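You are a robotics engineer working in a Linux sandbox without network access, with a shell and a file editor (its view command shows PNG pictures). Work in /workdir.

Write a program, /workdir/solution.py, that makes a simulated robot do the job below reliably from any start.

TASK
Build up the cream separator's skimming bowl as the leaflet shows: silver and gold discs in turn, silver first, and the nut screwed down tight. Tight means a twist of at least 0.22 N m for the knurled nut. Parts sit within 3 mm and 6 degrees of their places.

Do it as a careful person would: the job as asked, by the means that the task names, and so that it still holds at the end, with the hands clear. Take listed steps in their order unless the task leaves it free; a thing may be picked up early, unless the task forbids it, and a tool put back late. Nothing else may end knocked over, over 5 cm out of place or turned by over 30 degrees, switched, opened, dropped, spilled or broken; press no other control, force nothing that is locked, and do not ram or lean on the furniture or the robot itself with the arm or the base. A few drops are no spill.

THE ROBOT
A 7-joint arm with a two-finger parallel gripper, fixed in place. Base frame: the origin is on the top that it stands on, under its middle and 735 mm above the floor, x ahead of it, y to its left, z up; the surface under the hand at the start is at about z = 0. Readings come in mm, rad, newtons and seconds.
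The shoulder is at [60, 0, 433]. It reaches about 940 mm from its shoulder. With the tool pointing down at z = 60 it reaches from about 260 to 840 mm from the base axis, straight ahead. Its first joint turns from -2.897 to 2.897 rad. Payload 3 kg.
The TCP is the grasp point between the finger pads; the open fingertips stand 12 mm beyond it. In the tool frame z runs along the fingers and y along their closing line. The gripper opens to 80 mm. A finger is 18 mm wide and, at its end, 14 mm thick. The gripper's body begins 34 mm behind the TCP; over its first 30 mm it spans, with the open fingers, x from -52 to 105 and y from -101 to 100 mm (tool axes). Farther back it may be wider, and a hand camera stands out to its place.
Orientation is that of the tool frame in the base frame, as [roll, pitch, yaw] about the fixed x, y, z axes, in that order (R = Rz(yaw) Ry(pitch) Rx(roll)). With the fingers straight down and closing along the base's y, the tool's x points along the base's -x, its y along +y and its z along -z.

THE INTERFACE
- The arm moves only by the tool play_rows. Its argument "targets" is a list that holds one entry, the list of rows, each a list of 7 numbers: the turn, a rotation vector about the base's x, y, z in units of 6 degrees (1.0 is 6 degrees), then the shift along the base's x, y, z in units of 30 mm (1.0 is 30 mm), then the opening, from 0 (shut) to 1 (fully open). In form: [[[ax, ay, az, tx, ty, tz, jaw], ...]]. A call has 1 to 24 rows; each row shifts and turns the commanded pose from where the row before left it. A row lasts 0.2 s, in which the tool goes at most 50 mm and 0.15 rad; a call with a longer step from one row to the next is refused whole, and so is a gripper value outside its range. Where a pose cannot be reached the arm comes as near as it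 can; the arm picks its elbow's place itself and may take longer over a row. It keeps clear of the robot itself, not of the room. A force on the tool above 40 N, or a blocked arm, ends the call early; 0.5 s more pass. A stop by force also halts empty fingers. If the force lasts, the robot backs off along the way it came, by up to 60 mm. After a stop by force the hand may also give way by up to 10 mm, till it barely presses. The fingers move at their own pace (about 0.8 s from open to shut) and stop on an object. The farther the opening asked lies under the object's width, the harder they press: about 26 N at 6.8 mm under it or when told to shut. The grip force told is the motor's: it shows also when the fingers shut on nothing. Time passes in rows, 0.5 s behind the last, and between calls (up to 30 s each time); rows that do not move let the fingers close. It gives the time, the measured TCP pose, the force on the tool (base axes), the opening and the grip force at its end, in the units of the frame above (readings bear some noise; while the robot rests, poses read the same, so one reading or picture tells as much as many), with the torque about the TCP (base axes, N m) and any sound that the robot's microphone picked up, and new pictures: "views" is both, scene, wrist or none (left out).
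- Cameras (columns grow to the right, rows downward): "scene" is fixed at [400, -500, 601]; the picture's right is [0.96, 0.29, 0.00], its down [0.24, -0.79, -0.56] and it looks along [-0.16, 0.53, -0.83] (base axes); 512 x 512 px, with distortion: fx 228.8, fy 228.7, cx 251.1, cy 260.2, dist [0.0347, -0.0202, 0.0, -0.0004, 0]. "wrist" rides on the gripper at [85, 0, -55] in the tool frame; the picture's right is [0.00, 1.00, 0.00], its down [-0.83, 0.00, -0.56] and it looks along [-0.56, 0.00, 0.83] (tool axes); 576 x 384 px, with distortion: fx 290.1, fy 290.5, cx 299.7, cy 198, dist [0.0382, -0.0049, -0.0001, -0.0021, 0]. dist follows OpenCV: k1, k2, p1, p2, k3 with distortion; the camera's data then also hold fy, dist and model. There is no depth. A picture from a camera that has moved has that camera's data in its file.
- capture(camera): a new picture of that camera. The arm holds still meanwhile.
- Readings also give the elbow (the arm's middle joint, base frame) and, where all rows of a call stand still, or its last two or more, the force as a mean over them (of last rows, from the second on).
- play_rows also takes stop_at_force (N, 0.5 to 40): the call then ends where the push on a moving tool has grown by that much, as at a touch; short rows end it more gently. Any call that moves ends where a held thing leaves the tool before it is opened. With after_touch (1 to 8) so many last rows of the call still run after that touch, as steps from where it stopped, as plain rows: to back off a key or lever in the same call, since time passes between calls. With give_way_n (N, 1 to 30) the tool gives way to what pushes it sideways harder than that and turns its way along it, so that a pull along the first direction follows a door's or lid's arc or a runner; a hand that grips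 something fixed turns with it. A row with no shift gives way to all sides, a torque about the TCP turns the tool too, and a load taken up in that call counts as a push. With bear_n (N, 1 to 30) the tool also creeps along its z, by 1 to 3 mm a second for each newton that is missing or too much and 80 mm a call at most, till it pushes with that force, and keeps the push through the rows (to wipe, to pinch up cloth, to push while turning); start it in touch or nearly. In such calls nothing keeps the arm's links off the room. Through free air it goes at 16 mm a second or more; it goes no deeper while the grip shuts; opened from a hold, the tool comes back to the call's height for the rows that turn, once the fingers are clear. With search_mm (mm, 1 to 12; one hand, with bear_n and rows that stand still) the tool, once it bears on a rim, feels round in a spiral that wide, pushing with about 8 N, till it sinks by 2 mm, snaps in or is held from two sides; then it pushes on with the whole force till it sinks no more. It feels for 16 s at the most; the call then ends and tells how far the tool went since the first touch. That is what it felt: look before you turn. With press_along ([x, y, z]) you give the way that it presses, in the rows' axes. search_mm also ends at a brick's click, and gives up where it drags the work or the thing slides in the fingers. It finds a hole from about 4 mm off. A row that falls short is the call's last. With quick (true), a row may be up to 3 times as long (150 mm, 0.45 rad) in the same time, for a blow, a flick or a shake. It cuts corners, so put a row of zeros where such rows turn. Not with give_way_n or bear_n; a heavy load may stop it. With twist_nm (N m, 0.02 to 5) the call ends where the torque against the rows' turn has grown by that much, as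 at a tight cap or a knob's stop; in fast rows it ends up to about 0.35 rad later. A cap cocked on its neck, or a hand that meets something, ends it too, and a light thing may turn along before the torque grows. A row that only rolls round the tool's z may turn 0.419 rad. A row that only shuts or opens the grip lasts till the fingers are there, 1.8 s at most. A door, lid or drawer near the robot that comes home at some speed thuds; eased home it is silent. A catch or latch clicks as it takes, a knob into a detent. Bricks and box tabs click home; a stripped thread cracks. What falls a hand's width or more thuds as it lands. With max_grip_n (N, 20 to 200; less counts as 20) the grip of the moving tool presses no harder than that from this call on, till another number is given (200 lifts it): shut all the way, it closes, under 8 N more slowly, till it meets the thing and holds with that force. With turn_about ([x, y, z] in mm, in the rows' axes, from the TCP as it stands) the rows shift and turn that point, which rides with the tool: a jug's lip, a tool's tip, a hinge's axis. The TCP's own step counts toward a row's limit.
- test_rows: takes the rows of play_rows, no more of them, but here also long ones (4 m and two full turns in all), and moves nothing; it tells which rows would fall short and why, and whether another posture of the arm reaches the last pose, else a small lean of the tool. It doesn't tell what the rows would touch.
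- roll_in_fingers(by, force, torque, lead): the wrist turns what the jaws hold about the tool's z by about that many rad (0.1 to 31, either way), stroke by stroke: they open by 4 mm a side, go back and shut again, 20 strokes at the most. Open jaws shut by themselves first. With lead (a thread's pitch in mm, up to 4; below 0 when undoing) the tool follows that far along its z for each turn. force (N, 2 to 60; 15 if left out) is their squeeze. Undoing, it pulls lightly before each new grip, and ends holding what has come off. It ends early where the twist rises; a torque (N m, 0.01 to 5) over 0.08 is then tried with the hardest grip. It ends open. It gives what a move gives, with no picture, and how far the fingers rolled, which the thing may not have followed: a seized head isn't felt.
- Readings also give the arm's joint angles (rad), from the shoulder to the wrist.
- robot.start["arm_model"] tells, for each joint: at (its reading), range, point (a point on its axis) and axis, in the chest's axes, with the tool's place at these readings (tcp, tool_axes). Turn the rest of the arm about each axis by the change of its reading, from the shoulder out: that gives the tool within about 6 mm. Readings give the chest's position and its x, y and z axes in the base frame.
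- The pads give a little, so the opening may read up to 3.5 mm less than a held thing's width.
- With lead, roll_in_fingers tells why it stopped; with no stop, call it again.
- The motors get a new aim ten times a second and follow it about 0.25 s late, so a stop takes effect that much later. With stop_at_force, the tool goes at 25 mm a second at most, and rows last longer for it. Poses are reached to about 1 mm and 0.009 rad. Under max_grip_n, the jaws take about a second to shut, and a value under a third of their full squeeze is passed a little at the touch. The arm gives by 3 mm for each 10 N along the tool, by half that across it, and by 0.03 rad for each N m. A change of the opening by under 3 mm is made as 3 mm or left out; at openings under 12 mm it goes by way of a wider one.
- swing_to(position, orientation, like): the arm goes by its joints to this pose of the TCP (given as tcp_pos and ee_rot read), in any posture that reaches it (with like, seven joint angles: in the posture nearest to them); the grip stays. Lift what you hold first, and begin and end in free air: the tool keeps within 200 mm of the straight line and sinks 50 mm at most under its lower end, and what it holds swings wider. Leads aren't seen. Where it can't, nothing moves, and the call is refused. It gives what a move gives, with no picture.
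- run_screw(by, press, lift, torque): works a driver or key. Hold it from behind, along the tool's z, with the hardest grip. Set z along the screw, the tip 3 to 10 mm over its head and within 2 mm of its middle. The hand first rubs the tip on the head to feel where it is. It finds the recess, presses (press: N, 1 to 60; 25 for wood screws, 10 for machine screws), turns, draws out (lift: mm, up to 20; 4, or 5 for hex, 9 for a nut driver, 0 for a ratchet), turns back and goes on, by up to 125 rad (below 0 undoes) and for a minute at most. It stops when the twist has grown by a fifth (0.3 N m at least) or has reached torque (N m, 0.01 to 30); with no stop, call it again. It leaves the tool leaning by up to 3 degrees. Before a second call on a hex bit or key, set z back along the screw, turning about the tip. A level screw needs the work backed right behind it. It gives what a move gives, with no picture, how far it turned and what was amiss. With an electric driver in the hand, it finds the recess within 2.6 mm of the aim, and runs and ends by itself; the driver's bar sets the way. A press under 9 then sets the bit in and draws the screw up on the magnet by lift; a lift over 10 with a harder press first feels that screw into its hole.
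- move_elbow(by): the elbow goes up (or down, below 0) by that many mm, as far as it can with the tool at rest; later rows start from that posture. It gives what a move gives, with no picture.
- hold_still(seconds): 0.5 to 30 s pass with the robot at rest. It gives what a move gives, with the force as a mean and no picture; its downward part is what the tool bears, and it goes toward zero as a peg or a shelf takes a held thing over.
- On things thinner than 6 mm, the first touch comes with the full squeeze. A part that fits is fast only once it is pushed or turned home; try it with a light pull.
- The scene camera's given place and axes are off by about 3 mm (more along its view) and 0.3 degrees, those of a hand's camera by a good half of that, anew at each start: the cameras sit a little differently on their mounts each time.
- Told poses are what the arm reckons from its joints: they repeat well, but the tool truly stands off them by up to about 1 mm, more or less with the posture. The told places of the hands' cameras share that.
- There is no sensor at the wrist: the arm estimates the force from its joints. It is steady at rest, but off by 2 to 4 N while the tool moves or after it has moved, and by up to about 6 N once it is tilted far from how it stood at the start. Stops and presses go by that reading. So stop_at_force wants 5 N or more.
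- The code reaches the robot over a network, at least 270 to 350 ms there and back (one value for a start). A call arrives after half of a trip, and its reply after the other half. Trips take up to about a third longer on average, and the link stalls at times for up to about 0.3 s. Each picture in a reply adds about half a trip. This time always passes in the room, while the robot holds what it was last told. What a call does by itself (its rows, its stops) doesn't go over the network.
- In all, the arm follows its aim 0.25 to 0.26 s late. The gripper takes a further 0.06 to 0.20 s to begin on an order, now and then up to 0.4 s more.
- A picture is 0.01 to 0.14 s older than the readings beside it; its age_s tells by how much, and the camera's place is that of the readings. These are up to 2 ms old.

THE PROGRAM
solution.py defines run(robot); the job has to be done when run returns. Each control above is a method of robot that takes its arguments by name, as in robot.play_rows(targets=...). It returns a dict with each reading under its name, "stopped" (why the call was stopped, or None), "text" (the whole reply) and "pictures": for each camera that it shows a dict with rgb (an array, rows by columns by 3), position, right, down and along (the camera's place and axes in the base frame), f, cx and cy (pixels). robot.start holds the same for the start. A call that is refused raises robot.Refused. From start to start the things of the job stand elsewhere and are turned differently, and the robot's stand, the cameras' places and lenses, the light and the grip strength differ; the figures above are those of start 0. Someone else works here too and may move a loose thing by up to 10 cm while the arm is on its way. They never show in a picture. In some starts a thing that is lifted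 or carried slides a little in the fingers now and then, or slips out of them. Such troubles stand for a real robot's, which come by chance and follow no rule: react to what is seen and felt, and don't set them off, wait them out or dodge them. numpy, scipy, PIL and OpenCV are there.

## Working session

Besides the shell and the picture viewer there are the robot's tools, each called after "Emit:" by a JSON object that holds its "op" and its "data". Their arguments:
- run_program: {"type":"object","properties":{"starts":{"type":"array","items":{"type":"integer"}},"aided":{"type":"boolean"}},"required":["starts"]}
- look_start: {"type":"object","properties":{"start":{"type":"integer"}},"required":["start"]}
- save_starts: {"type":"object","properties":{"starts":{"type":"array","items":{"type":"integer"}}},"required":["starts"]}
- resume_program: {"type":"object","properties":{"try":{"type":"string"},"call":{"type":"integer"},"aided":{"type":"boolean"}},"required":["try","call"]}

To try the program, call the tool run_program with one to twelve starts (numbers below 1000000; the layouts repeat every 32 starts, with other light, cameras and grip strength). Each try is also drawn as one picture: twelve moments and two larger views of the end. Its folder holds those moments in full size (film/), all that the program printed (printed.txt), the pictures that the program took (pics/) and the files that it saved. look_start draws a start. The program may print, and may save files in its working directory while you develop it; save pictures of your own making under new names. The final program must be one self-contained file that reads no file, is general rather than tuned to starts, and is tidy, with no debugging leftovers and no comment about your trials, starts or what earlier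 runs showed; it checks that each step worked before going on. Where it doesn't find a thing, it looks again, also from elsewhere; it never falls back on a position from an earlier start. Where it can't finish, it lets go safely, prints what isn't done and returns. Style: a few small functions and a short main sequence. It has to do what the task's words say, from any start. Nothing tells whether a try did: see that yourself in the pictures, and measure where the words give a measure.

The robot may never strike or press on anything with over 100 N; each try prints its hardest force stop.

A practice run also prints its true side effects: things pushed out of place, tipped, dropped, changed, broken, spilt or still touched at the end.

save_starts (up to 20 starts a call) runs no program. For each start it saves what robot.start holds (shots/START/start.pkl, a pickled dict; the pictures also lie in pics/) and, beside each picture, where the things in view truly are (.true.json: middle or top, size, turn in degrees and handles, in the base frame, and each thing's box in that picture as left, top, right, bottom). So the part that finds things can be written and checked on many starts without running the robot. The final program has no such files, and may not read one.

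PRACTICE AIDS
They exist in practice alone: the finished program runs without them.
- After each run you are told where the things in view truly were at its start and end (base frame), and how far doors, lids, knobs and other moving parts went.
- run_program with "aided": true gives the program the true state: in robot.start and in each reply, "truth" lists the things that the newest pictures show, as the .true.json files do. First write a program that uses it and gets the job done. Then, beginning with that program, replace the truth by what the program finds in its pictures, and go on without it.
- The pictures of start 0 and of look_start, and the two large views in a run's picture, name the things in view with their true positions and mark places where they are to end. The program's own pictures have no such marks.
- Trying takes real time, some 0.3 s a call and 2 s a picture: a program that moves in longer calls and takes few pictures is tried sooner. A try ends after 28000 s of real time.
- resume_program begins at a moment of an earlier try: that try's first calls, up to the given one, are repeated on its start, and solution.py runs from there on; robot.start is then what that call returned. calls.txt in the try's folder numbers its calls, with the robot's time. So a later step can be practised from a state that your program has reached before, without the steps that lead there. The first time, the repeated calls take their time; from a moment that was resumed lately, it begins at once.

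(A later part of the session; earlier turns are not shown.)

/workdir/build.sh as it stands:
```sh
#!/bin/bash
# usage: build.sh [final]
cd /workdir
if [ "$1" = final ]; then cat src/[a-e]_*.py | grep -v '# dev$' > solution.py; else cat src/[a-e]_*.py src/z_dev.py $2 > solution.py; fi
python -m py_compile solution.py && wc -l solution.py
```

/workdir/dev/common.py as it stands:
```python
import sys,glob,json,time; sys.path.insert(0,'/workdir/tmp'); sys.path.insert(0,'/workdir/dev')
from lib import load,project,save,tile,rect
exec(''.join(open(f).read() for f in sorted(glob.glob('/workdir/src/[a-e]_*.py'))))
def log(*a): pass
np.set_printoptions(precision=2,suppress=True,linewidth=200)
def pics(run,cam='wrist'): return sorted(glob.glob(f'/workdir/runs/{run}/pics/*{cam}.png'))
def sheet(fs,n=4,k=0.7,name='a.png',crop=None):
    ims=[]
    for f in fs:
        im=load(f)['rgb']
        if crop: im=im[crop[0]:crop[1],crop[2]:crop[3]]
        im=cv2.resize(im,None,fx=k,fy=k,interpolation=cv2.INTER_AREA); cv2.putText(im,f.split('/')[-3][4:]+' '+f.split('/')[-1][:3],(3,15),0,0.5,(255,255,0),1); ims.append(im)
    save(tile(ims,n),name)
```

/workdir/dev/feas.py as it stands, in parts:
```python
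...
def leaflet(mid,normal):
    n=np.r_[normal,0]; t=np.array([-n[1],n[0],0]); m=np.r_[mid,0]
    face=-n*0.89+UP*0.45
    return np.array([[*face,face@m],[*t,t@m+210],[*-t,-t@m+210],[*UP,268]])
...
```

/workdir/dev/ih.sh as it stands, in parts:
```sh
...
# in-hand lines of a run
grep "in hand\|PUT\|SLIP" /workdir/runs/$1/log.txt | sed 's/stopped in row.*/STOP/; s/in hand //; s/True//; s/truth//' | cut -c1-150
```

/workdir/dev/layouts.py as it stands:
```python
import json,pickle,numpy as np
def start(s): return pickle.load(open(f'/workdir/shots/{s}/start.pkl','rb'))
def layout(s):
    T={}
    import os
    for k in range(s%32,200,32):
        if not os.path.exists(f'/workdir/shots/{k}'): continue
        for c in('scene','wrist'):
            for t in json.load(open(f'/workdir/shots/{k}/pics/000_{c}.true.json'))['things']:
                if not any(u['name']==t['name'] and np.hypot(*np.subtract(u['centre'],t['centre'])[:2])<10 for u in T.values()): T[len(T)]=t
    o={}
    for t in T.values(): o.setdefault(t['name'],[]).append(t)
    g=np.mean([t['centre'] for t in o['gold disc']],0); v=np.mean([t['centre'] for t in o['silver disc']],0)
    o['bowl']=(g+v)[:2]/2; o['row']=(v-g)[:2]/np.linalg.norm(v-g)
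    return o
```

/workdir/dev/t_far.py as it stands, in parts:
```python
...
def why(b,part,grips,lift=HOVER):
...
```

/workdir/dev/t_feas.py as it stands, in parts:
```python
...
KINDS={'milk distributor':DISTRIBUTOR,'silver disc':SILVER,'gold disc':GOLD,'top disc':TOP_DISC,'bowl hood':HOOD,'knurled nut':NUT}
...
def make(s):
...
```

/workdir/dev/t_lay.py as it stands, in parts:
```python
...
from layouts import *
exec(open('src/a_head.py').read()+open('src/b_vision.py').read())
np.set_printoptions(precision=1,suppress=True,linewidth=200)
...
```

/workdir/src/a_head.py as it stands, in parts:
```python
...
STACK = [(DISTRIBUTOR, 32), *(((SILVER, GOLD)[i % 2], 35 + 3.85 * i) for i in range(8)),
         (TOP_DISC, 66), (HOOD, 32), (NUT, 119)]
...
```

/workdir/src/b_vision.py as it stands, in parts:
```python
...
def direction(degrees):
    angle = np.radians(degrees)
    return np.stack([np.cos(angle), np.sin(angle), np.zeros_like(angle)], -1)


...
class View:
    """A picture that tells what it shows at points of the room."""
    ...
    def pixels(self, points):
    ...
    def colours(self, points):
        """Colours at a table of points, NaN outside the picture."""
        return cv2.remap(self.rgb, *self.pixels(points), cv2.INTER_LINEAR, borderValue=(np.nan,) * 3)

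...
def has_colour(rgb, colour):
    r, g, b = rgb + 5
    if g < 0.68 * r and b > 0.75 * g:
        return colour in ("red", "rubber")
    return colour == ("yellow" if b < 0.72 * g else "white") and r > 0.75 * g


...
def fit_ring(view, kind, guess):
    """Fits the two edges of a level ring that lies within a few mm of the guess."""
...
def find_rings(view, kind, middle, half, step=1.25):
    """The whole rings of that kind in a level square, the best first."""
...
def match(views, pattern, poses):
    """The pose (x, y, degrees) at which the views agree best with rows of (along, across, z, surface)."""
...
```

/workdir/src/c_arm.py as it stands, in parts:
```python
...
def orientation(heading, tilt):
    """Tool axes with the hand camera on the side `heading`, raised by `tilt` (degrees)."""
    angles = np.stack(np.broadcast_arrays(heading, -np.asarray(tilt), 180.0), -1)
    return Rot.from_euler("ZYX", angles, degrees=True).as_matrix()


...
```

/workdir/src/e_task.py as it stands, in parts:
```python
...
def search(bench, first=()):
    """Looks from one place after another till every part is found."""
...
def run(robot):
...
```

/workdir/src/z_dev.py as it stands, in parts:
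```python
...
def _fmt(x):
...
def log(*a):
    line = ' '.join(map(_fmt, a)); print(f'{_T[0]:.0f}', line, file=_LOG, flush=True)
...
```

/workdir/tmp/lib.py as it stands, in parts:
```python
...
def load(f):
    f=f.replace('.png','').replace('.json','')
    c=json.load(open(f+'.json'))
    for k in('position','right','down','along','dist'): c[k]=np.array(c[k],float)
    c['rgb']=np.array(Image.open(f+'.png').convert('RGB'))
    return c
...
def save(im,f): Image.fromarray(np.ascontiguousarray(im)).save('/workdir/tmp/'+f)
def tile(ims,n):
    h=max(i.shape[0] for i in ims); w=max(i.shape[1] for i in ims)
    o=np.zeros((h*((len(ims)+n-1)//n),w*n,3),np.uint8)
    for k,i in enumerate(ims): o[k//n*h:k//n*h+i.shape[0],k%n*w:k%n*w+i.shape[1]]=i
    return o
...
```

```bash
cd /workdir && for s in 12 31 25; do echo == $s; grep "fixtures" runs/017_start$s/log.txt | tail -1; grep stock runs/017_start$s/log.txt | sed 's/\.[0-9]*//g'; grep " plan " runs/017_start$s/log.txt | tail -6 | cut -c1-150; done; tail -5 runs/017_start22/log.txt | cut -c1-200; grep "swing" runs/017_start22/log.txt | tail -1
```

```text
== 12
27 fixtures [333.12 431.78 0.0] 88.51 (536.55 363.12 90.12) [[-1.0 0.03 -0.0 -751.77]] [693.12 -208.22 50.0]
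52 stock ((hood [176 608]) (dist [104 466]) (gold [284 224]) (gold [284 134]) (silv [374 634]) (silv [374 724]) (silv [284 634]) (silv [284 724]) (nut [222 320]) (top  [457 361]) (gold [374 134]) (gold [374 224]))
296 plan [329.74 429.49 61.75] (45 5 5) h 315.00 gap 31.39 spare 0.93 n 42
309 plan [329.74 429.49 65.6] (45 5 5) h 315.00 gap 35.24 spare 0.94 n 42
309 plan [329.74 429.49 65.6] (37.50 8 4) h 315.00 gap 34.01 spare 0.92 n 42
309 plan [329.74 429.49 65.6] (37.50 9 7) h 315.00 gap 37.01 spare 0.92 n 42
309 plan [329.74 429.49 65.6] (30 14 5) h 300.00 gap 34.90 spare 0.96 n 42
309 plan [284.84 634.21 26.0] (45 5 5) h 0.00 gap -0.33 spare 0.65 n 0
== 31
26 fixtures [617.93 139.31 0.0] 44.77 (781.36 22.23 42.10) [[-0.7 0.71 -0.0 -761.27]] [437.93 -570.69 50.0]
56 stock ((gold [431 27]) (gold [368 -35]) (dist [415 131]) (top  [421 230]) (silv [786 253]) (silv [849 317]) (silv [785 381]) (silv [722 317]) (nut [341 101]) (hood [709 71]) (gold [432 -99]) (gold [495 -35]))
248 plan [849.79 317.62 26.0] (45 5 5) h 0.00 gap -11.36 spare 0.10 n 0
248 plan [609.16 140.83 57.9] (45 5 5) h 97.50 gap 27.54 spare 0.89 n 42
248 plan [609.16 140.83 57.9] (37.50 8 4) h 97.50 gap 26.31 spare 0.92 n 42
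248 plan [609.16 140.83 57.9] (37.50 9 7) h 97.50 gap 29.31 spare 0.92 n 42
248 plan [609.16 140.83 57.9] (30 14 5) h 105.00 gap 27.20 spare 0.93 n 45
248 plan [786.0 381.77 26.0] (45 5 5) h 0.00 gap -20.09 spare 0.31 n 0
== 25
27 fixtures [328.44 479.43 0.0] 87.59 (558.39 518.00 87.40) [[-1.0 0.04 -0.0 -747.97]] [688.44 -160.57 50.0]
52 stock ((silv [374 776]) (silv [283 776]) (silv [284 689]) (silv [374 685]) (dist [184 680]) (gold [283 274]) (gold [284 185]) (hood [480 516]) (nut [492 393]) (gold [375 185]) (gold [374 274]) (top  [172 464]))
289 plan [329.83 481.32 61.75] (45 5 5) h 322.50 gap 31.39 spare 0.87 n 42
302 plan [329.83 481.32 65.6] (45 5 5) h 322.50 gap 35.24 spare 0.88 n 42
302 plan [329.83 481.32 65.6] (37.50 8 4) h 322.50 gap 34.01 spare 0.92 n 42
302 plan [329.83 481.32 65.6] (37.50 9 7) h 322.50 gap 37.01 spare 0.93 n 42
302 plan [329.83 481.32 65.6] (30 14 5) h 307.50 gap 34.90 spare 0.92 n 42
302 plan [283.36 776.4 26.0] (45 5 5) h 0.00 gap -71.60 spare -1.00 n 0
322 plan [229.27 430.14 69.45] (37.50 8 4) h 142.50 gap 28.01 spare 0.63 n 42
322 plan [229.27 430.14 69.45] (37.50 9 7) h 142.50 gap 29.13 spare 0.62 n 42
322 plan [229.27 430.14 69.45] (30 14 5) h 142.50 gap 30.50 spare 0.60 n 42
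322 plan [184.26 134.76 26.0] (45 5 5) h 150.00 gap 7.30 spare 0.10 n 10
324 move [233.26 427.08 170.0] at [233.3, 427.1, 169.3] F[-0.1, -0.5, -1.1] w72.4  
313 swing [233.24 427.1 149.0] at [233.6, 427.6, 149.2] F[1.7, 0.5, -0.1] w57.4   [1.0 0.42 0.0 2.39 1.33 0.81 0.46]
```

```bash
cd /workdir && cat > tmp/t.py <<'E'
import sys; sys.path.insert(0,'/workdir/dev')
from t_far import *
for s,keep in((25,[(285,775)]),(31,[(785,382),(849,318)]),(12,[(285,635)])):
    b=make(s)
    for p in list(b.parts):
        if p.kind.rests_at and min(np.linalg.norm(p.top[:2]-k) for k in keep)>10: b.parts.remove(p); b.posts+=[(*p.top[:2],10,47),(*p.top[:2],14.5,36)]
    for p in b.parts:
        if p.kind.rests_at: why(b,p,p.kind.grips)
E
python tmp/t.py; grep -c . runs/017_start25/log.txt; grep "again" runs/017_start25/log.txt | tail -8 | cut -c1-170;  grep "plan \[283\|plan \[374" runs/017_start25/log.txt | cut -c1-170
```

```text
silver disc [285. 775.  46.] az 73.81959081639685
   (37.5, 9, 7) 60.0 spare 0.38 0.64 gap 12.4 [ 1.22  1.35  0.    1.09 -1.12  0.12 -1.89] 0 [ -3.   -43.15   6.     7.  ] board
   (37.5, 9, 7) 7.5 spare 0.12 0.50 gap 12.4 [ 1.4   1.61  0.    0.52 -0.79  0.96 -1.42] 0 [ -3.   -43.15   6.     7.  ] board
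   (37.5, 9, 7) 52.5 spare 0.39 0.65 gap 12.4 [ 1.24  1.34  0.    1.09 -1.16  0.22 -1.72] 0 [ -3.   -43.15   6.     7.  ] board
   (45, 5, 5) 60.0 spare 0.33 0.61 gap 10.6 [ 1.21  1.4   0.    0.97 -1.64  0.12 -1.39] 0 [ -3.   -43.15   6.     7.  ] board
silver disc [785. 382.  46.] az 27.79077680004431
   (37.5, 9, 7) 15.0 spare 0.33 0.61 gap 12.4 [ 0.42  1.39  0.    1.03 -0.96  0.12 -2.05] 0 [ -3.   -43.15   6.     7.  ] board
   (37.5, 9, 7) 7.5 spare 0.34 0.61 gap 12.4 [ 0.45  1.39  0.    1.01 -1.05  0.22 -1.85] 0 [ -3.   -43.15   6.     7.  ] board
   (45, 5, 5) 15.0 spare 0.28 0.57 gap 10.6 [ 0.41  1.45  0.    0.9  -1.47  0.1  -1.57] 0 [ -3.   -43.15   6.     7.  ] board
   (30, 14, 5) 15.0 spare 0.37 0.63 gap 10.3 [ 0.46  1.36  0.    1.09 -0.51  0.2  -2.46] 0 [ -3.   -43.15   6.     7.  ] board
silver disc [849. 318.  46.] az 21.957743081604512
   (30, 14, 5) 352.5 spare 0.11 0.49 gap 6.7 [ 0.41  1.62  0.    0.55 -0.5   0.56 -2.22] 0 [-11.  77. -44.  10.] [785. 255.  10.  47.]
   (30, 14, 5) 0.0 spare 0.17 0.51 gap 6.3 [ 0.39  1.56  0.    0.69 -0.46  0.45 -2.37] 0 [  0.   -53.15 -28.    11.  ] [785. 382.  23.  46.]
   (37.5, 9, 7) 0.0 spare 0.17 0.50 gap 5.2 [ 0.38  1.56  0.    0.71 -0.75  0.33 -2.12] 0 [-11. -63. -44.  10.] [785. 382.  23.  46.]
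   (37.5, 9, 7) 352.5 spare 0.14 0.49 gap 4.4 [ 0.4   1.59  0.    0.63 -0.78  0.45 -1.98] 0 [-11.  77. -44.  10.] [785. 255.  10.  47.]
silver disc [285. 635.  46.] az 70.47032632933823
   (37.5, 9, 7) 150.0 spare 0.65 0.87 gap 12.4 [1.1  1.08 0.   1.48 0.98 0.82 0.85] 0 [ -3.   -43.15   6.     7.  ] board
   (37.5, 9, 7) 142.5 spare 0.67 0.90 gap 12.4 [1.12 1.06 0.   1.54 1.09 0.74 0.86] 0 [ -3.   -43.15   6.     7.  ] board
   (45, 5, 5) 150.0 spare 0.61 0.84 gap 10.6 [1.07 1.12 0.   1.43 1.08 0.93 0.76] 0 [ -3.   -43.15   6.     7.  ] board
   (30, 14, 5) 150.0 spare 0.67 0.89 gap 10.3 [1.13 1.06 0.   1.51 0.86 0.72 0.95] 0 [ -3.   -43.15   6.     7.  ] board
330
175 again silver disc [376.72 686.2 46.0] [374.24 686.6 46.0] [1.0 1.0] [0.32 0.29] True (silver disc (375.00 685.00 36.00) 0 (26.00 46.00))
178 again silver disc [374.24 686.6 46.0] [374.43 686.56 46.0] [0.79 1.0] [0.48 0.37] True (silver disc (375.00 685.00 36.00) 0 (26.00 46.00))
209 again gold disc [376.61 184.72 46.0] [375.5 186.64 46.0] [1.0 1.0] [0.22 0.23] True (gold disc (375.00 185.00 36.00) 0 (26.00 46.00))
212 again gold disc [375.5 186.64 46.0] [375.74 186.62 46.0] [0.67 1.0] [0.3 0.3] True (gold disc (375.00 185.00 36.00) 0 (26.00 46.00))
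244 again silver disc [374.49 778.4 46.0] [374.68 776.22 46.0] [1.0 0.92] [0.33 0.28] True (silver disc (375.00 775.00 36.00) 0 (26.00 46.00))
247 again silver disc [374.68 776.22 46.0] [374.59 776.11 46.0] [0.81 0.88] [0.49 0.37] True (silver disc (375.00 775.00 36.00) 0 (26.00 46.00))
276 again gold disc [375.9 278.11 46.0] [375.06 276.3 46.0] [0.96 1.0] [0.18 0.24] True (gold disc (375.00 275.00 36.00) 0 (26.00 46.00))
279 again gold disc [375.06 276.3 46.0] [375.21 276.59 46.0] [0.67 1.0] [0.24 0.27] True (gold disc (375.00 275.00 36.00) 0 (26.00 46.00))
97 plan [374.41 776.44 26.0] (37.50 9 7) h 45.00 gap 5.21 spare 0.26 n 4
97 plan [374.38 685.92 26.0] (45 5 5) h 112.50 gap 10.64 spare 0.52 n 37
131 plan [283.93 274.23 26.0] (45 5 5) h 337.50 gap 10.64 spare 0.39 n 73
131 plan [374.96 274.08 26.0] (45 5 5) h 255.00 gap 10.64 spare 0.88 n 76
234 plan [374.49 778.4 26.0] (30 14 5) h 30.00 gap 3.59 spare 0.18 n 1
302 plan [283.36 776.4 26.0] (45 5 5) h 0.00 gap -71.60 spare -1.00 n 0
```

```bash
cd /workdir && cat > dev/t_fp.py <<'E'
import sys,re,pickle; sys.path.insert(0,'/workdir/dev')
from t_feas import *
def mount(run):
    l=[l for l in open(f'/workdir/runs/{run}/log.txt') if 'calibrated' in l][0]
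    a,b=[np.array(x.split(),float) for x in re.findall(r'\[(.*?)\]',l)[:2]]
    return a[:2],np.r_[a[2:],np.radians(b)]
def scan(run):
    s=int(run.split('start')[1]); b=make(s); bowl,me=mount(run); out=[]
    for f in pics(run):
        v=View(load(f),me)
        for kind in KINDS.values():
            for r in find_rings(v,kind,[*v.position[:2],kind.rests_at+kind.height],1.2*v.position[2]):
                ray=np.linspace(v.position,r.centre,100)
                if (ray @ b.leaflet[:, :3].T - b.leaflet[:, 3]).max(1).min() <= 0: continue
                d=min([np.linalg.norm(p.top-r.centre) for p in b.parts if p.kind is kind]+[999])
                out.append((f,kind.name,r.centre,r.seen,r.swell,d,np.linalg.norm(r.centre[:2]-bowl),np.linalg.norm(r.centre-v.position)))
    return out
if __name__=='__main__':
    from multiprocessing import Pool
    R=sum(Pool(2).map(scan,sys.argv[1:]),[]); pickle.dump(R,open('/workdir/tmp/fp.pkl','wb'))
    for f,n,c,seen,sw,d,db,dist in R:
        if d>8: print(f.split('/')[3][4:],f.split('/')[-1][:3],n,c.round(),seen,sw,'d %.0f bowl %.0f dist %.0f'%(d,db,dist))
E
python dev/t_fp.py 017_start25 017_start31 017_start27 017_start15 | head -70
```

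```text
start25 004 silver disc [182. 464.  46.] [1.   0.94] [-0.19 -0.52] d 244 bowl 149 dist 465
start31 041 distributor [394. 173.  64.] [1.   0.69] [-0.95 -0.39] d 46 bowl 217 dist 116
start31 062 hood [727. 316.  76.] [0.96 0.46] [0.15 0.15] d 244 bowl 211 dist 91
start27 058 hood [371. 336.  76.] [1.   0.42] [0.32 0.1 ] d 225 bowl 211 dist 92
start27 279 nut [391.  22.  17.] [1.   0.98] [0.2  0.08] d 70 bowl 124 dist 175
start27 281 nut [391.  22.  17.] [1.  0.9] [0.17 0.17] d 70 bowl 123 dist 185
start27 283 nut [391.  22.  17.] [1.   0.62] [ 0.2  -0.25] d 70 bowl 123 dist 132
start27 287 nut [390.  23.  17.] [0.96 0.71] [ 0.27 -0.43] d 71 bowl 122 dist 103
```

```bash
cd /workdir && cat > tmp/t.py <<'E'
exec(open('/workdir/dev/common.py').read())
import re
run='017_start19'
L=[l for l in open(f'runs/{run}/log.txt') if re.match(r'\d+ (move|swing) ',l)]
calls=[l.split() for l in open(f'runs/{run}/calls.txt')]
print(calls[:3],len(L),len(calls))
M=np.array([[0,1,0],[-0.83,0,-0.56],[-0.56,0,0.83]]); 
at=[np.array(eval(re.search(r'at (\[.*?\])',l).group(1))) for l in L]
c0=load('/workdir/shots/19/pics/000_wrist.png'); 
from layouts import start
st=start(19); T=Rot.from_euler('xyz',st['ee_rot']).as_matrix(); A=np.array([c0[k] for k in('right','down','along')]); M=A@T; print(M,(c0['position']-st['tcp_pos'])@T)
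for f in pics(run)[8:30]:
    c=load(f); A=np.array([c[k] for k in('right','down','along')]); T=A.T@M
    tcp=c['position']-T@[85,0,-55]; i=np.argmin([np.linalg.norm(a-tcp) for a in at]); 
    js=[j for j in range(len(at)) if np.linalg.norm(at[j]-tcp)<2.5]
    print(f[-13:-10],c['age_s'],[((c['position']-at[j])@T).round(1).tolist() for j in js][-2:])
E
python tmp/t.py
```

```text
[['1', '1.3', 's', 'play_rows'], ['2', '5.2', 's', 'swing_to'], ['3', '6.3', 's', 'play_rows']] 151 151
[[-0.    1.   -0.  ]
 [-0.83 -0.   -0.56]
 [-0.56 -0.    0.83]] [ 84.1   -0.13 -55.6 ]
023 0.047 [[84.4, -1.0, -54.7], [84.4, -1.0, -54.7]]
026 0.028 [[85.8, -0.2, -54.5], [85.8, -0.2, -54.5]]
030 0.041 [[83.8, -0.0, -55.5], [84.0, 0.1, -55.5]]
033 0.027 [[85.5, -0.7, -55.1], [85.6, -0.9, -55.1]]
037 0.033 [[85.6, -0.9, -55.8], [85.6, -0.9, -55.8]]
040 0.043 [[85.2, -1.0, -55.7], [85.4, -1.0, -55.7]]
044 0.027 [[84.8, -1.3, -55.7], [85.0, -1.1, -55.7]]
051 0.024 [[85.3, -1.2, -55.3], [85.3, -1.2, -55.3]]
055 0.042 [[86.0, -0.0, -53.7], [85.7, 0.1, -53.6]]
058 0.017 [[85.4, 0.9, -54.5], [86.1, 0.7, -54.5]]
062 0.035 [[86.0, 0.6, -54.7], [86.0, 0.6, -54.7]]
065 0.018 [[86.0, 0.7, -54.5], [85.7, 0.9, -54.3]]
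069 0.043 [[86.0, -0.2, -54.3], [86.0, -0.3, -54.7]]
075 0.025 [[86.1, 0.1, -54.9], [86.1, 0.2, -54.9]]
079 0.049 [[85.2, -0.2, -55.2], [85.4, -0.2, -55.4]]
081 0.041 [[86.1, -0.8, -54.8], [86.0, -0.8, -54.7]]
085 0.016 [[85.6, -0.6, -55.0], [85.6, -0.6, -55.0]]
088 0.035 [[85.3, -0.6, -54.4], [85.6, -0.6, -54.6]]
092 0.049 [[85.8, -0.2, -54.9], [86.0, -0.3, -54.7]]
098 0.039 [[85.8, -0.5, -55.0], [85.8, -0.5, -55.0]]
101 0.047 [[85.6, 2.3, -54.4], [85.6, 2.2, -54.8]]
104 0.018 [[84.6, 2.5, -55.1], [84.9, 1.9, -55.2]]
```

```bash
cd /workdir && tail -3 runs/017_start22/calls.txt; tail -4 runs/017_start1/calls.txt; tail -4 runs/017_start26/calls.txt; tail -3 runs/017_start19/calls.txt; tail -3 runs/017_start19/log.txt | cut -c1-200; grep swing runs/017_start19/log.txt | tail -1
cat > dev/x1.py <<'E'
def run(robot):
    import pickle
    robot.start.setdefault('arm_model', pickle.load(open('/workdir/shots/22/start.pkl','rb'))['arm_model']) if False else None
    print(list(robot.start.keys()))
    r=robot.start
    p=np.array(r['tcp_pos']); R=Rot.from_euler('xyz',r['ee_rot'])
    for h,t,z in((150,45,126),(150,45,100),(150,45,31),(150,45,150),(180,45,126),(120,45,126)):
        tcp=np.array([184.26,134.76,z])-5*direction(h); T=Rot.from_matrix(orientation(h,t))
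        row=np.r_[(T*R.inv()).as_rotvec(degrees=True)/6,(tcp-p)/30,0.9].tolist()
        print(h,t,z,robot.test_rows(targets=[[row]])['text'][:600])
        try:
            x=robot.swing_to(position=tcp.tolist(),orientation=T.as_euler('xyz').tolist()) if z>90 else None
            if x: print('swing ok',x['tcp_pos'],x['joint angles']); p=np.array(x['tcp_pos']); R=Rot.from_euler('xyz',x['ee_rot'])
        except robot.Refused as e: print('refused',e)
E
./build.sh dev dev/x1.py
```

```text
169 321.2 s play_rows
170 322.2 s play_rows
171 324.2 s play_rows
245 447.2 s play_rows
246 448.4 s play_rows
247 450.1 s play_rows
248 451.2 s play_rows
125 258.7 s play_rows
126 260.1 s play_rows
127 263.6 s play_rows
128 264.7 s play_rows
149 334.4 s swing_to
150 335.5 s play_rows
151 339.7 s swing_to
336 move [658.36 686.17 270.0] at [658.2, 685.9, 269.9] F[0.3, 2.3, -1.2] w71.8  ['hardest press of base, trunk or arm so far: 48 N']
336 plan [57.48 84.97 0.0] (55 110 270) h 300.00 gap 22.13 spare 0.29 n 19
340 swing [195.46 637.92 229.26] at [195.1, 638.0, 229.1] F[-0.7, -0.1, 0.7] w71.8  ['hardest press of base, trunk or arm so far: 48 N'] [1.4 0.56 -0.01 1.82 -0.27 0.76 -1.36]
340 swing [195.46 637.92 229.26] at [195.1, 638.0, 229.1] F[-0.7, -0.1, 0.7] w71.8  ['hardest press of base, trunk or arm so far: 48 N'] [1.4 0.56 -0.01 1.82 -0.27 0.76 -1.36]
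779 solution.py
```

Emit:
{"op": "resume_program", "data": {"try": "017_start22", "call": 171, "aided": true}}

```text
start 22: the program ran to its end; ended at 332 s after 11 calls; force stops 0; side effects: none; picture: runs/018_start22/film.png
truly, at the start (base frame, mm): milk distributor middle [82.0, 714.0, 32.0], turned 2.0 degrees; silver disc middle [185.0, 725.0, 36.0], turned -90.0 degrees; silver disc middle [275.0, 725.0, 36.0], turned -90.0 degrees; silver disc middle [185.0, 635.0, 36.0], turned -90.0 degrees; silver disc middle [275.0, 635.0, 36.0], turned -90.0 degrees; gold disc middle [185.0, 225.0, 36.0], turned -90.0 degrees; gold disc middle [275.0, 225.0, 36.0], turned -90.0 degrees; gold disc middle [185.0, 135.0, 36.0], turned -90.0 degrees; gold disc middle [275.0, 135.0, 36.0], turned -90.0 degrees; top disc middle [440.0, 159.0, 16.0], turned -67.0 degrees; bowl hood middle [344.0, 357.0, 38.0], turned 132.0 degrees; knurled nut middle [151.0, 292.0, 9.0], turned -85.0 degrees; bowl bottom middle [230.0, 430.0, 66.0], turned -90.0 degrees
truly, at the end (base frame, mm): milk distributor middle [230.0, 430.0, 64.0], turned -18.0 degrees; silver disc middle [230.0, 430.0, 68.0], turned -67.0 degrees; gold disc middle [185.0, 135.0, 36.0], turned -90.0 degrees; top disc middle [440.0, 159.0, 16.0], turned -67.0 degrees; bowl hood middle [344.0, 357.0, 38.0], turned 132.0 degrees; knurled nut middle [151.0, 292.0, 9.0], turned -85.0 degrees; bowl bottom middle [230.0, 430.0, 66.0], turned -90.0 degrees
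['stopped', 'text', 't', 'tcp_pos', 'ee_rot', 'contact_force', 'mean force', 'torque', 'grip_width', 'finger_force', 'joint angles', 'elbow', "joints allow a turn about the tool's z of", 'chest position', 'chest axes', 'truth', 'pictures', 'arm_model']
150 45 126 every row is in reach
refused it found no way there; nothing moved
150 45 100 every row is in reach
swing ok [188.5, 132.3, 100.2] [1.223, 0.487, -0.654, 2.857, 1.302, 1.018, -0.264]
150 45 31 every row is in reach
150 45 150 would fall short: row 1 (row 1: the arm would meet the robot's body; short by 33.0 mm and 0.0 rad; another posture of the arm reaches the last pose)
swing ok [188.4, 132.2, 150.0] [1.257, 0.162, -0.794, 2.972, 1.011, 0.908, -0.023]
180 45 126 every row is in reach
swing ok [189.1, 134.5, 125.7] [1.515, 0.429, -0.815, 2.817, 0.904, 1.026, -0.25]
120 45 126 would fall short: row 1 (row 1: the arm would meet the robot's body; short by 2.0 mm and 0.541 rad; no clear posture reaches the last pose from here; it does with the tool turned by [-0.192, 0.314, 0.367] rad about the base axes)
refused it found no way there; nothing moved
```

```bash
cd /workdir && cat > dev/x1.py <<'E'
def run(robot):
    def show(r):
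        print(_fmt(r), r['ee_rot'])
        if r.get('truth'): print([(t['name'],t['centre'],t['tilt'],t['foot_top_z']) for t in r['truth'] if t['centre'][2]>60])
    show(robot.start)
    r=robot.play_rows(targets=[[[0,0,0,0,0,0,0]]*3],bear_n=8,search_mm=4,press_along=[0,0,-1],views='wrist'); show(r)
    r=robot.play_rows(targets=[[[0,0,0,0,0,0,0]]*3],views='wrist'); show(r)
E
./build.sh dev dev/x1.py
```

```text
772 solution.py
```

Emit:
{"op": "resume_program", "data": {"try": "017_start1", "call": 248, "aided": true}}

```text
start 1: the program ran to its end; ended at 471 s after 2 calls; force stops 0; side effects: porch sep nut is still touched; picture: runs/019_start1/film.png
truly, at the start (base frame, mm): milk distributor middle [387.0, 472.0, 32.0], turned -28.0 degrees; silver disc middle [235.0, 775.0, 36.0], turned -90.0 degrees; silver disc middle [325.0, 775.0, 36.0], turned -90.0 degrees; silver disc middle [235.0, 685.0, 36.0], turned -90.0 degrees; silver disc middle [325.0, 685.0, 36.0], turned -90.0 degrees; gold disc middle [235.0, 275.0, 36.0], turned -90.0 degrees; gold disc middle [325.0, 275.0, 36.0], turned -90.0 degrees; gold disc middle [235.0, 185.0, 36.0], turned -90.0 degrees; gold disc middle [325.0, 185.0, 36.0], turned -90.0 degrees; top disc middle [138.0, 401.0, 16.0], turned -13.0 degrees; bowl hood middle [392.0, 584.0, 38.0], turned -171.0 degrees; knurled nut middle [187.0, 113.0, 9.0], turned -36.0 degrees; bowl bottom middle [280.0, 480.0, 66.0], turned -90.0 degrees; skimming bowl leaflet middle [563.0, 599.0, 133.0], turned -85.0 degrees
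truly, at the end (base frame, mm): bowl hood middle [280.0, 481.0, 70.0], turned -163.0 degrees; knurled nut middle [280.0, 480.0, 127.0], turned -100.0 degrees; bowl bottom middle [280.0, 480.0, 66.0], turned -90.0 degrees; skimming bowl leaflet middle [563.0, 599.0, 133.0], turned -85.0 degrees
at [279.0, 481.3, 141.5] F[1.3, 0.4, 0.8] w32.1   [-3.141, -0.789, 2.62]
[('milk distributor', [280.0, 481.0, 64.0], 0, [32.0, 96.0]), ('silver disc', [280.0, 481.0, 68.0], 0, [58.0, 79.0]), ('gold disc', [280.0, 481.0, 72.0], 0, [62.0, 83.0]), ('gold disc', [280.0, 481.0, 64.0], 0, [54.0, 75.0]), ('top disc', [279.0, 481.0, 82.0], 0, [66.0, 99.0]), ('bowl hood', [280.0, 481.0, 70.0], 0, [32.0, 108.0]), ('knurled nut', [279.0, 481.0, 133.0], 1, [124.0, 141.0]), ('bowl bottom', [280.0, 480.0, 66.0], 0, [8.0, 124.0]), ('skimming bowl leaflet', [563.0, 599.0, 133.0], 0, [0.0, 265.0])]
at [280.3, 480.6, 135.4] F[-1.0, -2.8, 9.6] w31.9  ['the tool went since the first touch: [0.0, 0.1, -0.4]'] [-3.138, -0.796, 2.636]
[('milk distributor', [280.0, 481.0, 64.0], 0, [32.0, 96.0]), ('silver disc', [280.0, 481.0, 68.0], 0, [58.0, 79.0]), ('gold disc', [280.0, 481.0, 72.0], 0, [62.0, 83.0]), ('gold disc', [280.0, 481.0, 64.0], 0, [54.0, 75.0]), ('top disc', [279.0, 481.0, 82.0], 0, [66.0, 99.0]), ('bowl hood', [280.0, 481.0, 70.0], 0, [32.0, 108.0]), ('knurled nut', [280.0, 480.0, 127.0], 0, [118.0, 136.0]), ('bowl bottom', [280.0, 480.0, 66.0], 0, [8.0, 124.0]), ('skimming bowl leaflet', [563.0, 599.0, 133.0], 0, [0.0, 265.0])]
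at [280.3, 480.6, 135.4] F[-1.2, -3.0, 9.7] w31.9   [-3.138, -0.794, 2.635]
[('milk distributor', [280.0, 481.0, 64.0], 0, [32.0, 96.0]), ('silver disc', [280.0, 481.0, 68.0], 0, [58.0, 79.0]), ('gold disc', [280.0, 481.0, 72.0], 0, [62.0, 83.0]), ('gold disc', [280.0, 481.0, 64.0], 0, [54.0, 75.0]), ('top disc', [280.0, 481.0, 82.0], 0, [66.0, 99.0]), ('bowl hood', [280.0, 481.0, 70.0], 0, [32.0, 108.0]), ('knurled nut', [280.0, 480.0, 127.0], 0, [118.0, 136.0]), ('bowl bottom', [280.0, 480.0, 66.0], 0, [8.0, 124.0]), ('skimming bowl leaflet', [563.0, 599.0, 133.0], 0, [0.0, 265.0])]
```

Emit:
{"op": "resume_program", "data": {"try": "017_start26", "call": 128, "aided": true}}

```text
start 26: the program ran to its end; ended at 273 s after 2 calls; force stops 0; side effects: porch sep disc6 is still touched; porch sep disc3 is still touched; picture: runs/020_start26/film.png
truly, at the start (base frame, mm): milk distributor middle [334.0, 396.0, 32.0], turned -151.0 degrees; silver disc middle [714.0, 523.0, 36.0], turned -135.0 degrees; silver disc middle [778.0, 460.0, 36.0], turned -135.0 degrees; silver disc middle [650.0, 460.0, 36.0], turned -135.0 degrees; silver disc middle [714.0, 396.0, 36.0], turned -135.0 degrees; gold disc middle [361.0, 170.0, 36.0], turned -135.0 degrees; gold disc middle [424.0, 106.0, 36.0], turned -135.0 degrees; gold disc middle [297.0, 106.0, 36.0], turned -135.0 degrees; gold disc middle [361.0, 42.0, 36.0], turned -135.0 degrees; top disc middle [504.0, 526.0, 16.0], turned -113.0 degrees; bowl hood middle [667.0, 242.0, 38.0], turned -174.0 degrees; knurled nut middle [535.0, -77.0, 9.0], turned 46.0 degrees
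truly, at the end (base frame, mm): milk distributor middle [538.0, 283.0, 64.0], turned 178.0 degrees; silver disc middle [714.0, 523.0, 36.0], turned -135.0 degrees; silver disc middle [778.0, 460.0, 36.0], turned -135.0 degrees; gold disc middle [538.0, 284.0, 63.0], turned -174.0 degrees; gold disc middle [297.0, 106.0, 36.0], turned -135.0 degrees; gold disc middle [361.0, 42.0, 36.0], turned -135.0 degrees; top disc middle [504.0, 526.0, 16.0], turned -113.0 degrees; knurled nut middle [535.0, -77.0, 9.0], turned 46.0 degrees; bowl bottom middle [537.0, 283.0, 66.0], turned -135.0 degrees; skimming bowl leaflet middle [793.0, 98.0, 133.0], turned -139.0 degrees
at [540.4, 281.4, 85.6] F[-2.3, 1.0, -0.6] w56.7   [-3.14, -0.785, 2.356]
[('milk distributor', [538.0, 283.0, 64.0], 0, [32.0, 96.0]), ('gold disc', [538.0, 281.0, 89.0], 5, [76.0, 102.0]), ('bowl bottom', [537.0, 283.0, 66.0], 0, [8.0, 124.0]), ('skimming bowl leaflet', [793.0, 98.0, 133.0], 0, [0.0, 265.0])]
at [540.2, 283.1, 59.6] F[-3.0, -0.7, 0.7] w56.7 stopped in row 3: it sank and bears again, or is held from two sides ['the tool went since the first touch: [-0.4, 2.0, -25.8]'] [-3.134, -0.787, 2.353]
[('milk distributor', [538.0, 283.0, 64.0], 0, [32.0, 96.0]), ('gold disc', [538.0, 283.0, 63.0], 5, [50.0, 76.0]), ('bowl bottom', [537.0, 283.0, 66.0], 0, [8.0, 124.0]), ('skimming bowl leaflet', [793.0, 98.0, 133.0], 0, [0.0, 265.0])]
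at [540.2, 283.1, 59.6] F[-2.8, -0.7, 0.4] w56.7   [-3.134, -0.787, 2.353]
[('milk distributor', [538.0, 283.0, 64.0], 0, [32.0, 96.0]), ('gold disc', [538.0, 284.0, 63.0], 5, [50.0, 76.0]), ('bowl bottom', [537.0, 283.0, 66.0], 0, [8.0, 124.0]), ('skimming bowl leaflet', [793.0, 98.0, 133.0], 0, [0.0, 265.0])]
```

```bash
cd /workdir && cat > tmp/t.py <<'E'
exec(open('/workdir/dev/common.py').read())
ims=[]
for f,p in(('017_start25/pics/004',(182,464,46)),('017_start31/pics/041',(394,173,64)),('017_start31/pics/062',(727,316,76))):
    c=load(f'runs/{f}_wrist.png'); v=View(c); u=v.pixels(np.array([p],float))[:,0].astype(int)
    h=30 if '004' in f else 110
    im=np.pad(c['rgb'],((h,h),(h,h),(0,0)))[u[1]:u[1]+2*h,u[0]:u[0]+2*h]; ims.append(cv2.resize(im,(360,360),interpolation=cv2.INTER_CUBIC))
    print(v.colours(np.array(p)+13.4*direction(np.arange(0,360,60.))[None]).round())
save(tile(ims,3),'a.png')
E
python tmp/t.py
```

```text
[[[119.  89.  91.]
  [136.  99.  97.]
  [133. 101.  96.]
  [109.  95.  87.]
  [ 99.  86.  82.]
  [144.  91.  89.]]]
[[[141. 164. 164.]
  [ 97. 140. 126.]
  [ 97. 136. 123.]
  [ 93. 130. 117.]
  [127.  46.  43.]
  [ 88.  79.  67.]]]
[[[115. 102.  78.]
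  [143. 144. 134.]
  [102. 117. 120.]
  [ 95. 123. 119.]
  [ 80. 108. 107.]
  [105.  95.  71.]]]
```

View /workdir/tmp/a.png

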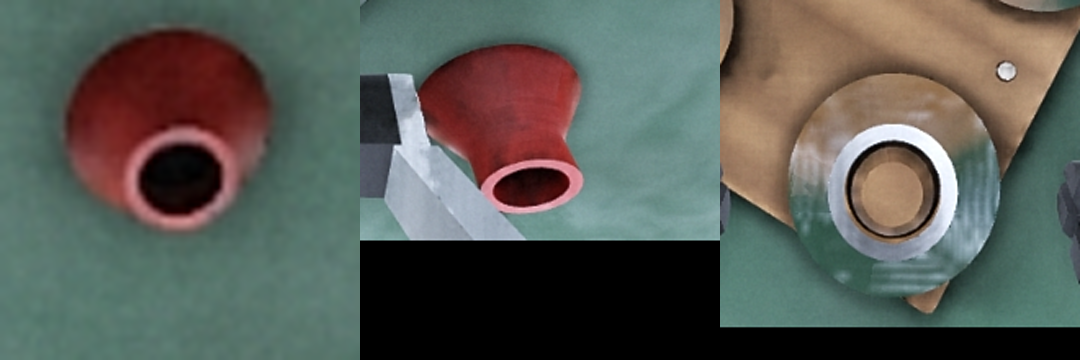

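```bash
cd /workdir && cat > dev/t_col2.py <<'E'
import sys; sys.path.insert(0,'/workdir/dev')
from t_fp import *
def scan(run):
    s=int(run.split('start')[1]); b=make(s); bowl,me=mount(run); out=[]
    for f in pics(run)[:45]:
        v=View(load(f),me)
        for p in b.parts:
            d=np.linalg.norm(p.top-v.position)
            if d>560 or np.isnan(v.colours(p.top[None,None])).any(): continue
            r=fit_ring(v,p.kind,p.top)
            if r.seen.sum()>1.4:
                rgb=v.colours(r.centre+np.mean(p.kind.ring)*direction(np.arange(0,360,7.5))[None])[0]+5
                out.append((p.kind.name,s,d,*np.nanmedian(rgb[:,1]/rgb[:,0])[None],np.nanmedian(rgb[:,2]/rgb[:,1]),r.alike,*r.swell,*r.seen))
    return out
from multiprocessing import Pool
runs=[r.split('/')[-1] for r in glob.glob('/workdir/runs/01[67]_*')]
R=sum(Pool(2).map(scan,runs),[])
for k in KINDS.values():
    A=np.array([r[2:] for r in R if r[0]==k.name],float)
    q=lambda x:np.percentile(x,[0,2,50,98,100])
    print(k.name,len(A),'g/r',q(A[:,1]),'b/g',q(A[:,2]),'alike',A[:,3].mean().round(2),'\n    swell',q(A[:,4]),q(A[:,5]),'seen',q(A[:,6]+A[:,7]))
E
python dev/t_col2.py 2>&1 | grep -v Warn
```

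```text
distributor 108 g/r [1.06 1.08 1.12 1.18 1.21] b/g [0.92 0.92 0.96 1.01 1.03] alike 1.0 
    swell [-1.15 -1.01  0.07  0.47  0.59] [-0.34 -0.32  0.03  0.94  0.97] seen [1.42 1.51 1.94 2.   2.  ]
silver disc 755 g/r [1.03 1.06 1.1  1.13 1.14] b/g [0.91 0.93 0.99 1.04 1.06] alike 1.0 
    swell [-1.04 -0.62  0.14  0.46  0.65] [-0.06  0.02  0.2   0.71  1.02] seen [1.42 1.5  1.98 2.   2.  ]
gold disc 631 g/r [0.82 0.83 0.9  1.   1.06] b/g [0.4  0.42 0.5  0.65 0.83] alike 1.0 
    swell [-0.78 -0.3   0.2   0.48  0.62] [-0.03  0.01  0.18  0.71  0.94] seen [1.42 1.46 1.98 2.   2.  ]
top disc 167 g/r [0.36 0.37 0.5  0.64 0.73] b/g [0.91 0.92 0.98 1.   1.01] alike 0.98 
    swell [-0.95 -0.56  0.02  0.32  0.36] [-0.01  0.05  0.18  0.54  0.88] seen [1.44 1.58 1.96 2.   2.  ]
hood 175 g/r [1.06 1.06 1.1  1.13 1.14] b/g [0.94 0.94 0.97 1.01 1.02] alike 1.0 
    swell [-0.89 -0.57  0.    0.27  0.3 ] [-0.43 -0.33  0.11  0.55  0.76] seen [1.42 1.44 1.79 2.   2.  ]
nut 166 g/r [0.81 0.81 0.89 1.   1.09] b/g [0.33 0.34 0.39 0.49 0.79] alike 0.99 
    swell [-1.21 -0.99 -0.09  0.27  0.34] [-0.36 -0.23  0.03  0.47  0.71] seen [1.44 1.52 1.75 2.   2.  ]
```

```bash
cd /workdir && cat > dev/t_seat.py <<'E'
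import sys; sys.path.insert(0,'/workdir/dev')
from t_fp import *
for run in sys.argv[1:]:
    bowl,me=mount(run); n=0; k=0
    print(run)
    for l in open(f'runs/{run}/log.txt'):
        w=l.split()
        if w[1] in('move','swing'): n+=1
        if w[1]=='placed':
            kind,seat=STACK[k]; k+=1
            v=View(load(f'runs/{run}/pics/{n:03d}_wrist.png'),me)
            zs=np.arange(-6,60,2.); rs=[fit_ring(v,kind,[*bowl,seat+kind.height+z]) for z in zs]
            sc=[r.seen.sum()*r.alike-np.linalg.norm(r.centre[:2]-bowl)*0.15-abs(r.swell.mean())*0.5 for r in rs]; i=np.argmax(sc); r=rs[i]; r0=rs[3]
            print('  ',kind.name[:6],'best dz',zs[i],r.seen,r.swell,'| at seat',r0.centre[:2]-bowl,r0.seen,r0.swell,r0.alike)
E
python dev/t_seat.py 017_start27 017_start5 017_start15
```

```text
017_start27
   distri best dz -6.0 [0. 0.] [0. 0.] | at seat [0. 0.] [0. 0.] [0. 0.] False
   silver best dz -6.0 [0. 0.] [0. 0.] | at seat [0. 0.] [0. 0.] [0. 0.] FalseTraceback (most recent call last):
  File "/workdir/dev/t_seat.py", line 11, in <module>
    v=View(load(f'runs/{run}/pics/{n:03d}_wrist.png'),me)
           ~~~~^^^^^^^^^^^^^^^^^^^^^^^^^^^^^^^^^^^^^^
  File "/workdir/tmp/lib.py", line 5, in load
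    c=json.load(open(f+'.json'))
                ~~~~^^^^^^^^^^^
FileNotFoundError: [Errno 2] No such file or directory: 'runs/017_start27/pics/076_wrist.json'
```

```bash
cd /workdir && python - <<'E'
p='src/b_vision.py'; s=open(p).read()
s=s.replace('''    if g < 0.68 * r and b > 0.75 * g:
        return colour in ("red", "rubber")
    return colour == ("yellow" if b < 0.72 * g else "white") and r > 0.75 * g
''','''    if g < 0.88 * r and b > 0.75 * g:
        return colour in ("red", "rubber")
    return colour == ("yellow" if b < 0.75 * g else "white") and r > 0.75 * g
''')
open(p,'w').write(s)
E
cat > dev/t_seat.py <<'E'
import sys; sys.path.insert(0,'/workdir/dev')
from t_fp import *
M=np.array([[0,1,0],[-0.829,0,-0.559],[-0.559,0,0.829]])
def tcp_of(c): return c['position']-(np.array([c[k] for k in('right','down','along')]).T@M)@[85,0,-55]
if __name__=='__main__':
  for run in sys.argv[1:]:
    bowl,me=mount(run); k=0
    print(run)
    for f in pics(run):
        c=load(f); t=tcp_of(c)
        if abs(t[2]-170)<2 and np.linalg.norm(t[:2]-bowl)<20:
            kind,seat=STACK[k]; k+=1
            v=View(c,me)
            zs=np.arange(-6,60,2.); rs=[fit_ring(v,kind,[*bowl,seat+kind.height+z]) for z in zs]
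            sc=[r.seen.sum()*r.alike-np.linalg.norm(r.centre[:2]-bowl)*0.15-abs(r.swell.mean())*0.5 for r in rs]; i=np.argmax(sc); r=rs[i]; r0=rs[3]
            print('  ',f[-13:-10],kind.name[:6],'best dz',zs[i],r.seen,r.swell,'| at seat',r0.centre[:2]-bowl,r0.seen,r0.swell,r0.alike)
E
python dev/t_seat.py 017_start27 017_start5 017_start15
```

```text
017_start27
   051 distri best dz 0.0 [0.42 0.44] [ 0.07 -0.54] | at seat [ 0.4  -0.79] [0.42 0.44] [ 0.07 -0.54] True
   075 silver best dz 2.0 [0.42 0.75] [ 0.02 -0.14] | at seat [-0.8  -0.67] [0.42 0.73] [0.12 0.  ] True
   097 gold d best dz 4.0 [0.42 0.77] [ 0.08 -0.15] | at seat [-1.55 -0.44] [0.42 0.73] [0.26 0.12] True
   118 silver best dz 2.0 [0.54 0.73] [ 0.32 -0.14] | at seat [-0.35 -0.97] [0.54 0.73] [0.43 0.03] True
   141 gold d best dz 4.0 [0.46 0.81] [ 0.21 -0.18] | at seat [-0.7  -0.56] [0.46 0.75] [0.3  0.05] True
   161 silver best dz 4.0 [0.46 0.92] [ 0.16 -0.18] | at seat [-0.19 -0.56] [0.44 0.9 ] [0.4  0.13] True
   182 gold d best dz 4.0 [0.44 1.  ] [ 0.14 -0.21] | at seat [-0.   -0.07] [0.42 1.  ] [0.36 0.1 ] True
   202 silver best dz 4.0 [0.54 0.96] [ 0.21 -0.22] | at seat [-0.82 -0.99] [0.54 0.94] [0.43 0.11] True
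   222 gold d best dz 2.0 [0.52 0.98] [ 0.16 -0.05] | at seat [ 0.07 -0.2 ] [0.54 1.  ] [0.29 0.11] True
   243 top di best dz -2.0 [0.6  0.21] [0.24 0.76] | at seat [-1.01 -1.4 ] [0.58 0.23] [0.1  0.64] True
   267 hood best dz 0.0 [0.62 1.  ] [-0.05  0.06] | at seat [-0.53 -1.1 ] [0.62 1.  ] [-0.05  0.06] True
   298 nut best dz 0.0 [1.   0.77] [0.23 0.35] | at seat [-0.24 -0.08] [1.   0.77] [0.23 0.35] True
017_start5
   053 distri best dz 2.0 [0.4  0.42] [ 0.32 -0.22] | at seat [ 0.94 -0.97] [0.44 0.35] [ 0.45 -0.1 ] True
   077 silver best dz 2.0 [0.42 0.69] [ 0.05 -0.03] | at seat [ 0.15 -0.16] [0.42 0.65] [0.14 0.1 ] True
   100 gold d best dz 4.0 [0.38 0.81] [ 0.1  -0.04] | at seat [ 0.42 -0.32] [0.38 0.77] [0.17 0.15] True
   121 silver best dz 6.0 [0.52 0.75] [ 0.11 -0.15] | at seat [ 0.29 -0.46] [0.46 0.75] [0.33 0.26] True
   143 gold d best dz 6.0 [0.58 0.85] [ 0.16 -0.19] | at seat [0.08 0.33] [0.56 0.85] [0.48 0.26] True
   164 silver best dz 4.0 [0.48 0.88] [ 0.08 -0.09] | at seat [ 0.08 -0.06] [0.48 0.85] [0.31 0.23] True
   184 gold d best dz 4.0 [0.4  0.96] [ 0.24 -0.13] | at seat [ 0.74 -0.49] [0.42 0.94] [0.33 0.2 ] True
   206 silver best dz 4.0 [0.48 1.  ] [ 0.07 -0.1 ] | at seat [0.58 0.08] [0.48 1.  ] [0.3  0.22] True
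   226 gold d best dz 4.0 [0.52 1.  ] [ 0.05 -0.19] | at seat [ 0.21 -0.2 ] [0.54 1.  ] [0.28 0.13] True
   247 top di best dz 0.0 [0.5  0.08] [0.19 0.59] | at seat [-0.17 -0.03] [0.5  0.08] [0.19 0.59] True
   275 hood best dz 0.0 [0.56 1.  ] [0.02 0.09] | at seat [-0.39 -0.3 ] [0.56 1.  ] [0.02 0.09] True
   296 nut best dz 2.0 [0.83 0.9 ] [0.11 0.11] | at seat [-0.14 -0.67] [0.83 0.9 ] [0.21 0.32] True
017_start15
   049 distri best dz 0.0 [0.5  0.44] [ 0.51 -0.1 ] | at seat [ 0.46 -0.33] [0.5  0.44] [ 0.51 -0.1 ] True
   072 silver best dz 2.0 [0.42 0.75] [-0.   -0.07] | at seat [-0.23 -0.35] [0.42 0.73] [0.09 0.05] True
   095 gold d best dz 4.0 [0.42 0.65] [ 0.12 -0.07] | at seat [-0.37  0.01] [0.44 0.65] [0.35 0.23] True
   117 silver best dz 2.0 [0.46 0.79] [0.08 0.  ] | at seat [-0.12  0.15] [0.46 0.77] [0.17 0.15] True
   139 gold d best dz 4.0 [0.4 0.9] [ 0.04 -0.06] | at seat [0.08 0.62] [0.42 0.9 ] [0.26 0.25] True
   160 silver best dz 4.0 [0.56 0.9 ] [ 0.12 -0.05] | at seat [-0.21  1.1 ] [0.56 0.81] [0.35 0.25] True
   181 gold d best dz 4.0 [0.5  0.96] [ 0.06 -0.1 ] | at seat [0.4  0.58] [0.5  0.96] [0.29 0.24] True
   203 silver best dz 4.0 [0.56 0.75] [ 0.14 -0.18] | at seat [0.21 0.8 ] [0.58 0.75] [0.38 0.15] True
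   224 gold d best dz 4.0 [0.52 1.  ] [ 0.15 -0.13] | at seat [0.09 0.56] [0.54 1.  ] [0.34 0.21] True
   245 top di best dz 2.0 [0.6  0.27] [0.1  0.44] | at seat [0.5  0.06] [0.62 0.23] [0.25 0.74] True
   264 hood best dz 2.0 [0.67 0.85] [-0.02  0.09] | at seat [-0.14  0.42] [0.67 0.83] [0.08 0.35] True
   283 nut best dz 0.0 [1.   0.62] [ 0.12 -0.18] | at seat [0.13 0.18] [1.   0.62] [ 0.12 -0.18] True
```

```bash
cd /workdir && python - <<'E'
import pickle,numpy as np
R=pickle.load(open('tmp/fp.pkl','rb'))
print([(f.split('/')[-1][:3],c[:2].round().tolist()) for f,n,c,*_ in R if 'start27' in f and n=='nut'][-9:])
E
grep -v " plan " runs/017_start27/log.txt | grep -A9 "placed (bowl hood" | cut -c1-190
```

```text
[('259', [444.0, -24.0]), ('262', [444.0, -23.0]), ('267', [444.0, -23.0]), ('271', [444.0, -24.0]), ('273', [444.0, -24.0]), ('279', [391.0, 22.0]), ('281', [391.0, 22.0]), ('283', [391.0, 22.0]), ('287', [390.0, 23.0])]
438 placed (bowl hood (329.00 129.00 70.00) 0 (32.00 108.00))
439 move [328.6 128.6 170.0] at [328.9, 129.0, 169.8] F[-0.1, -0.4, 0.1] w47.2  
441 swing [443.93 -23.42 112.5] at [444.1, -24.1, 112.2] F[0.4, 0.6, 0.6] w47.2   [-0.07 0.38 0.0 2.56 0.11 0.46 0.09]
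442 move [443.93 -23.42 112.5] at [444.1, -23.8, 112.4] F[0.6, 0.6, 0.5] w47.2  
442 again nut [443.93 -23.42 17.0] [443.84 -24.02 17.0] [1.0 1.0] [0.13 0.31] True (knurled nut (445.00 -23.00 9.00) 0 (0.00 17.00))
444 move [443.84 -24.02 53.5] at [444.3, -23.7, 53.6] F[-0.9, -1.5, 2.0] w47.2  
445 move [443.84 -24.02 53.5] at [444.0, -23.6, 53.5] F[-0.7, -1.9, 2.3] w47.2  
445 again nut [443.84 -24.02 17.0] [444.04 -23.78 17.0] [1.0 0.73] [0.23 0.42] True (knurled nut (445.00 -23.00 9.00) 0 (0.00 17.00))
448 move [444.04 -23.78 17.5] at [444.1, -23.5, 17.4] F[-0.9, 0.8, 1.4] w47.2  
449 move [444.04 -23.78 17.5] at [443.9, -23.5, 17.5] F[-0.7, 0.8, 1.5] w0.0  
```

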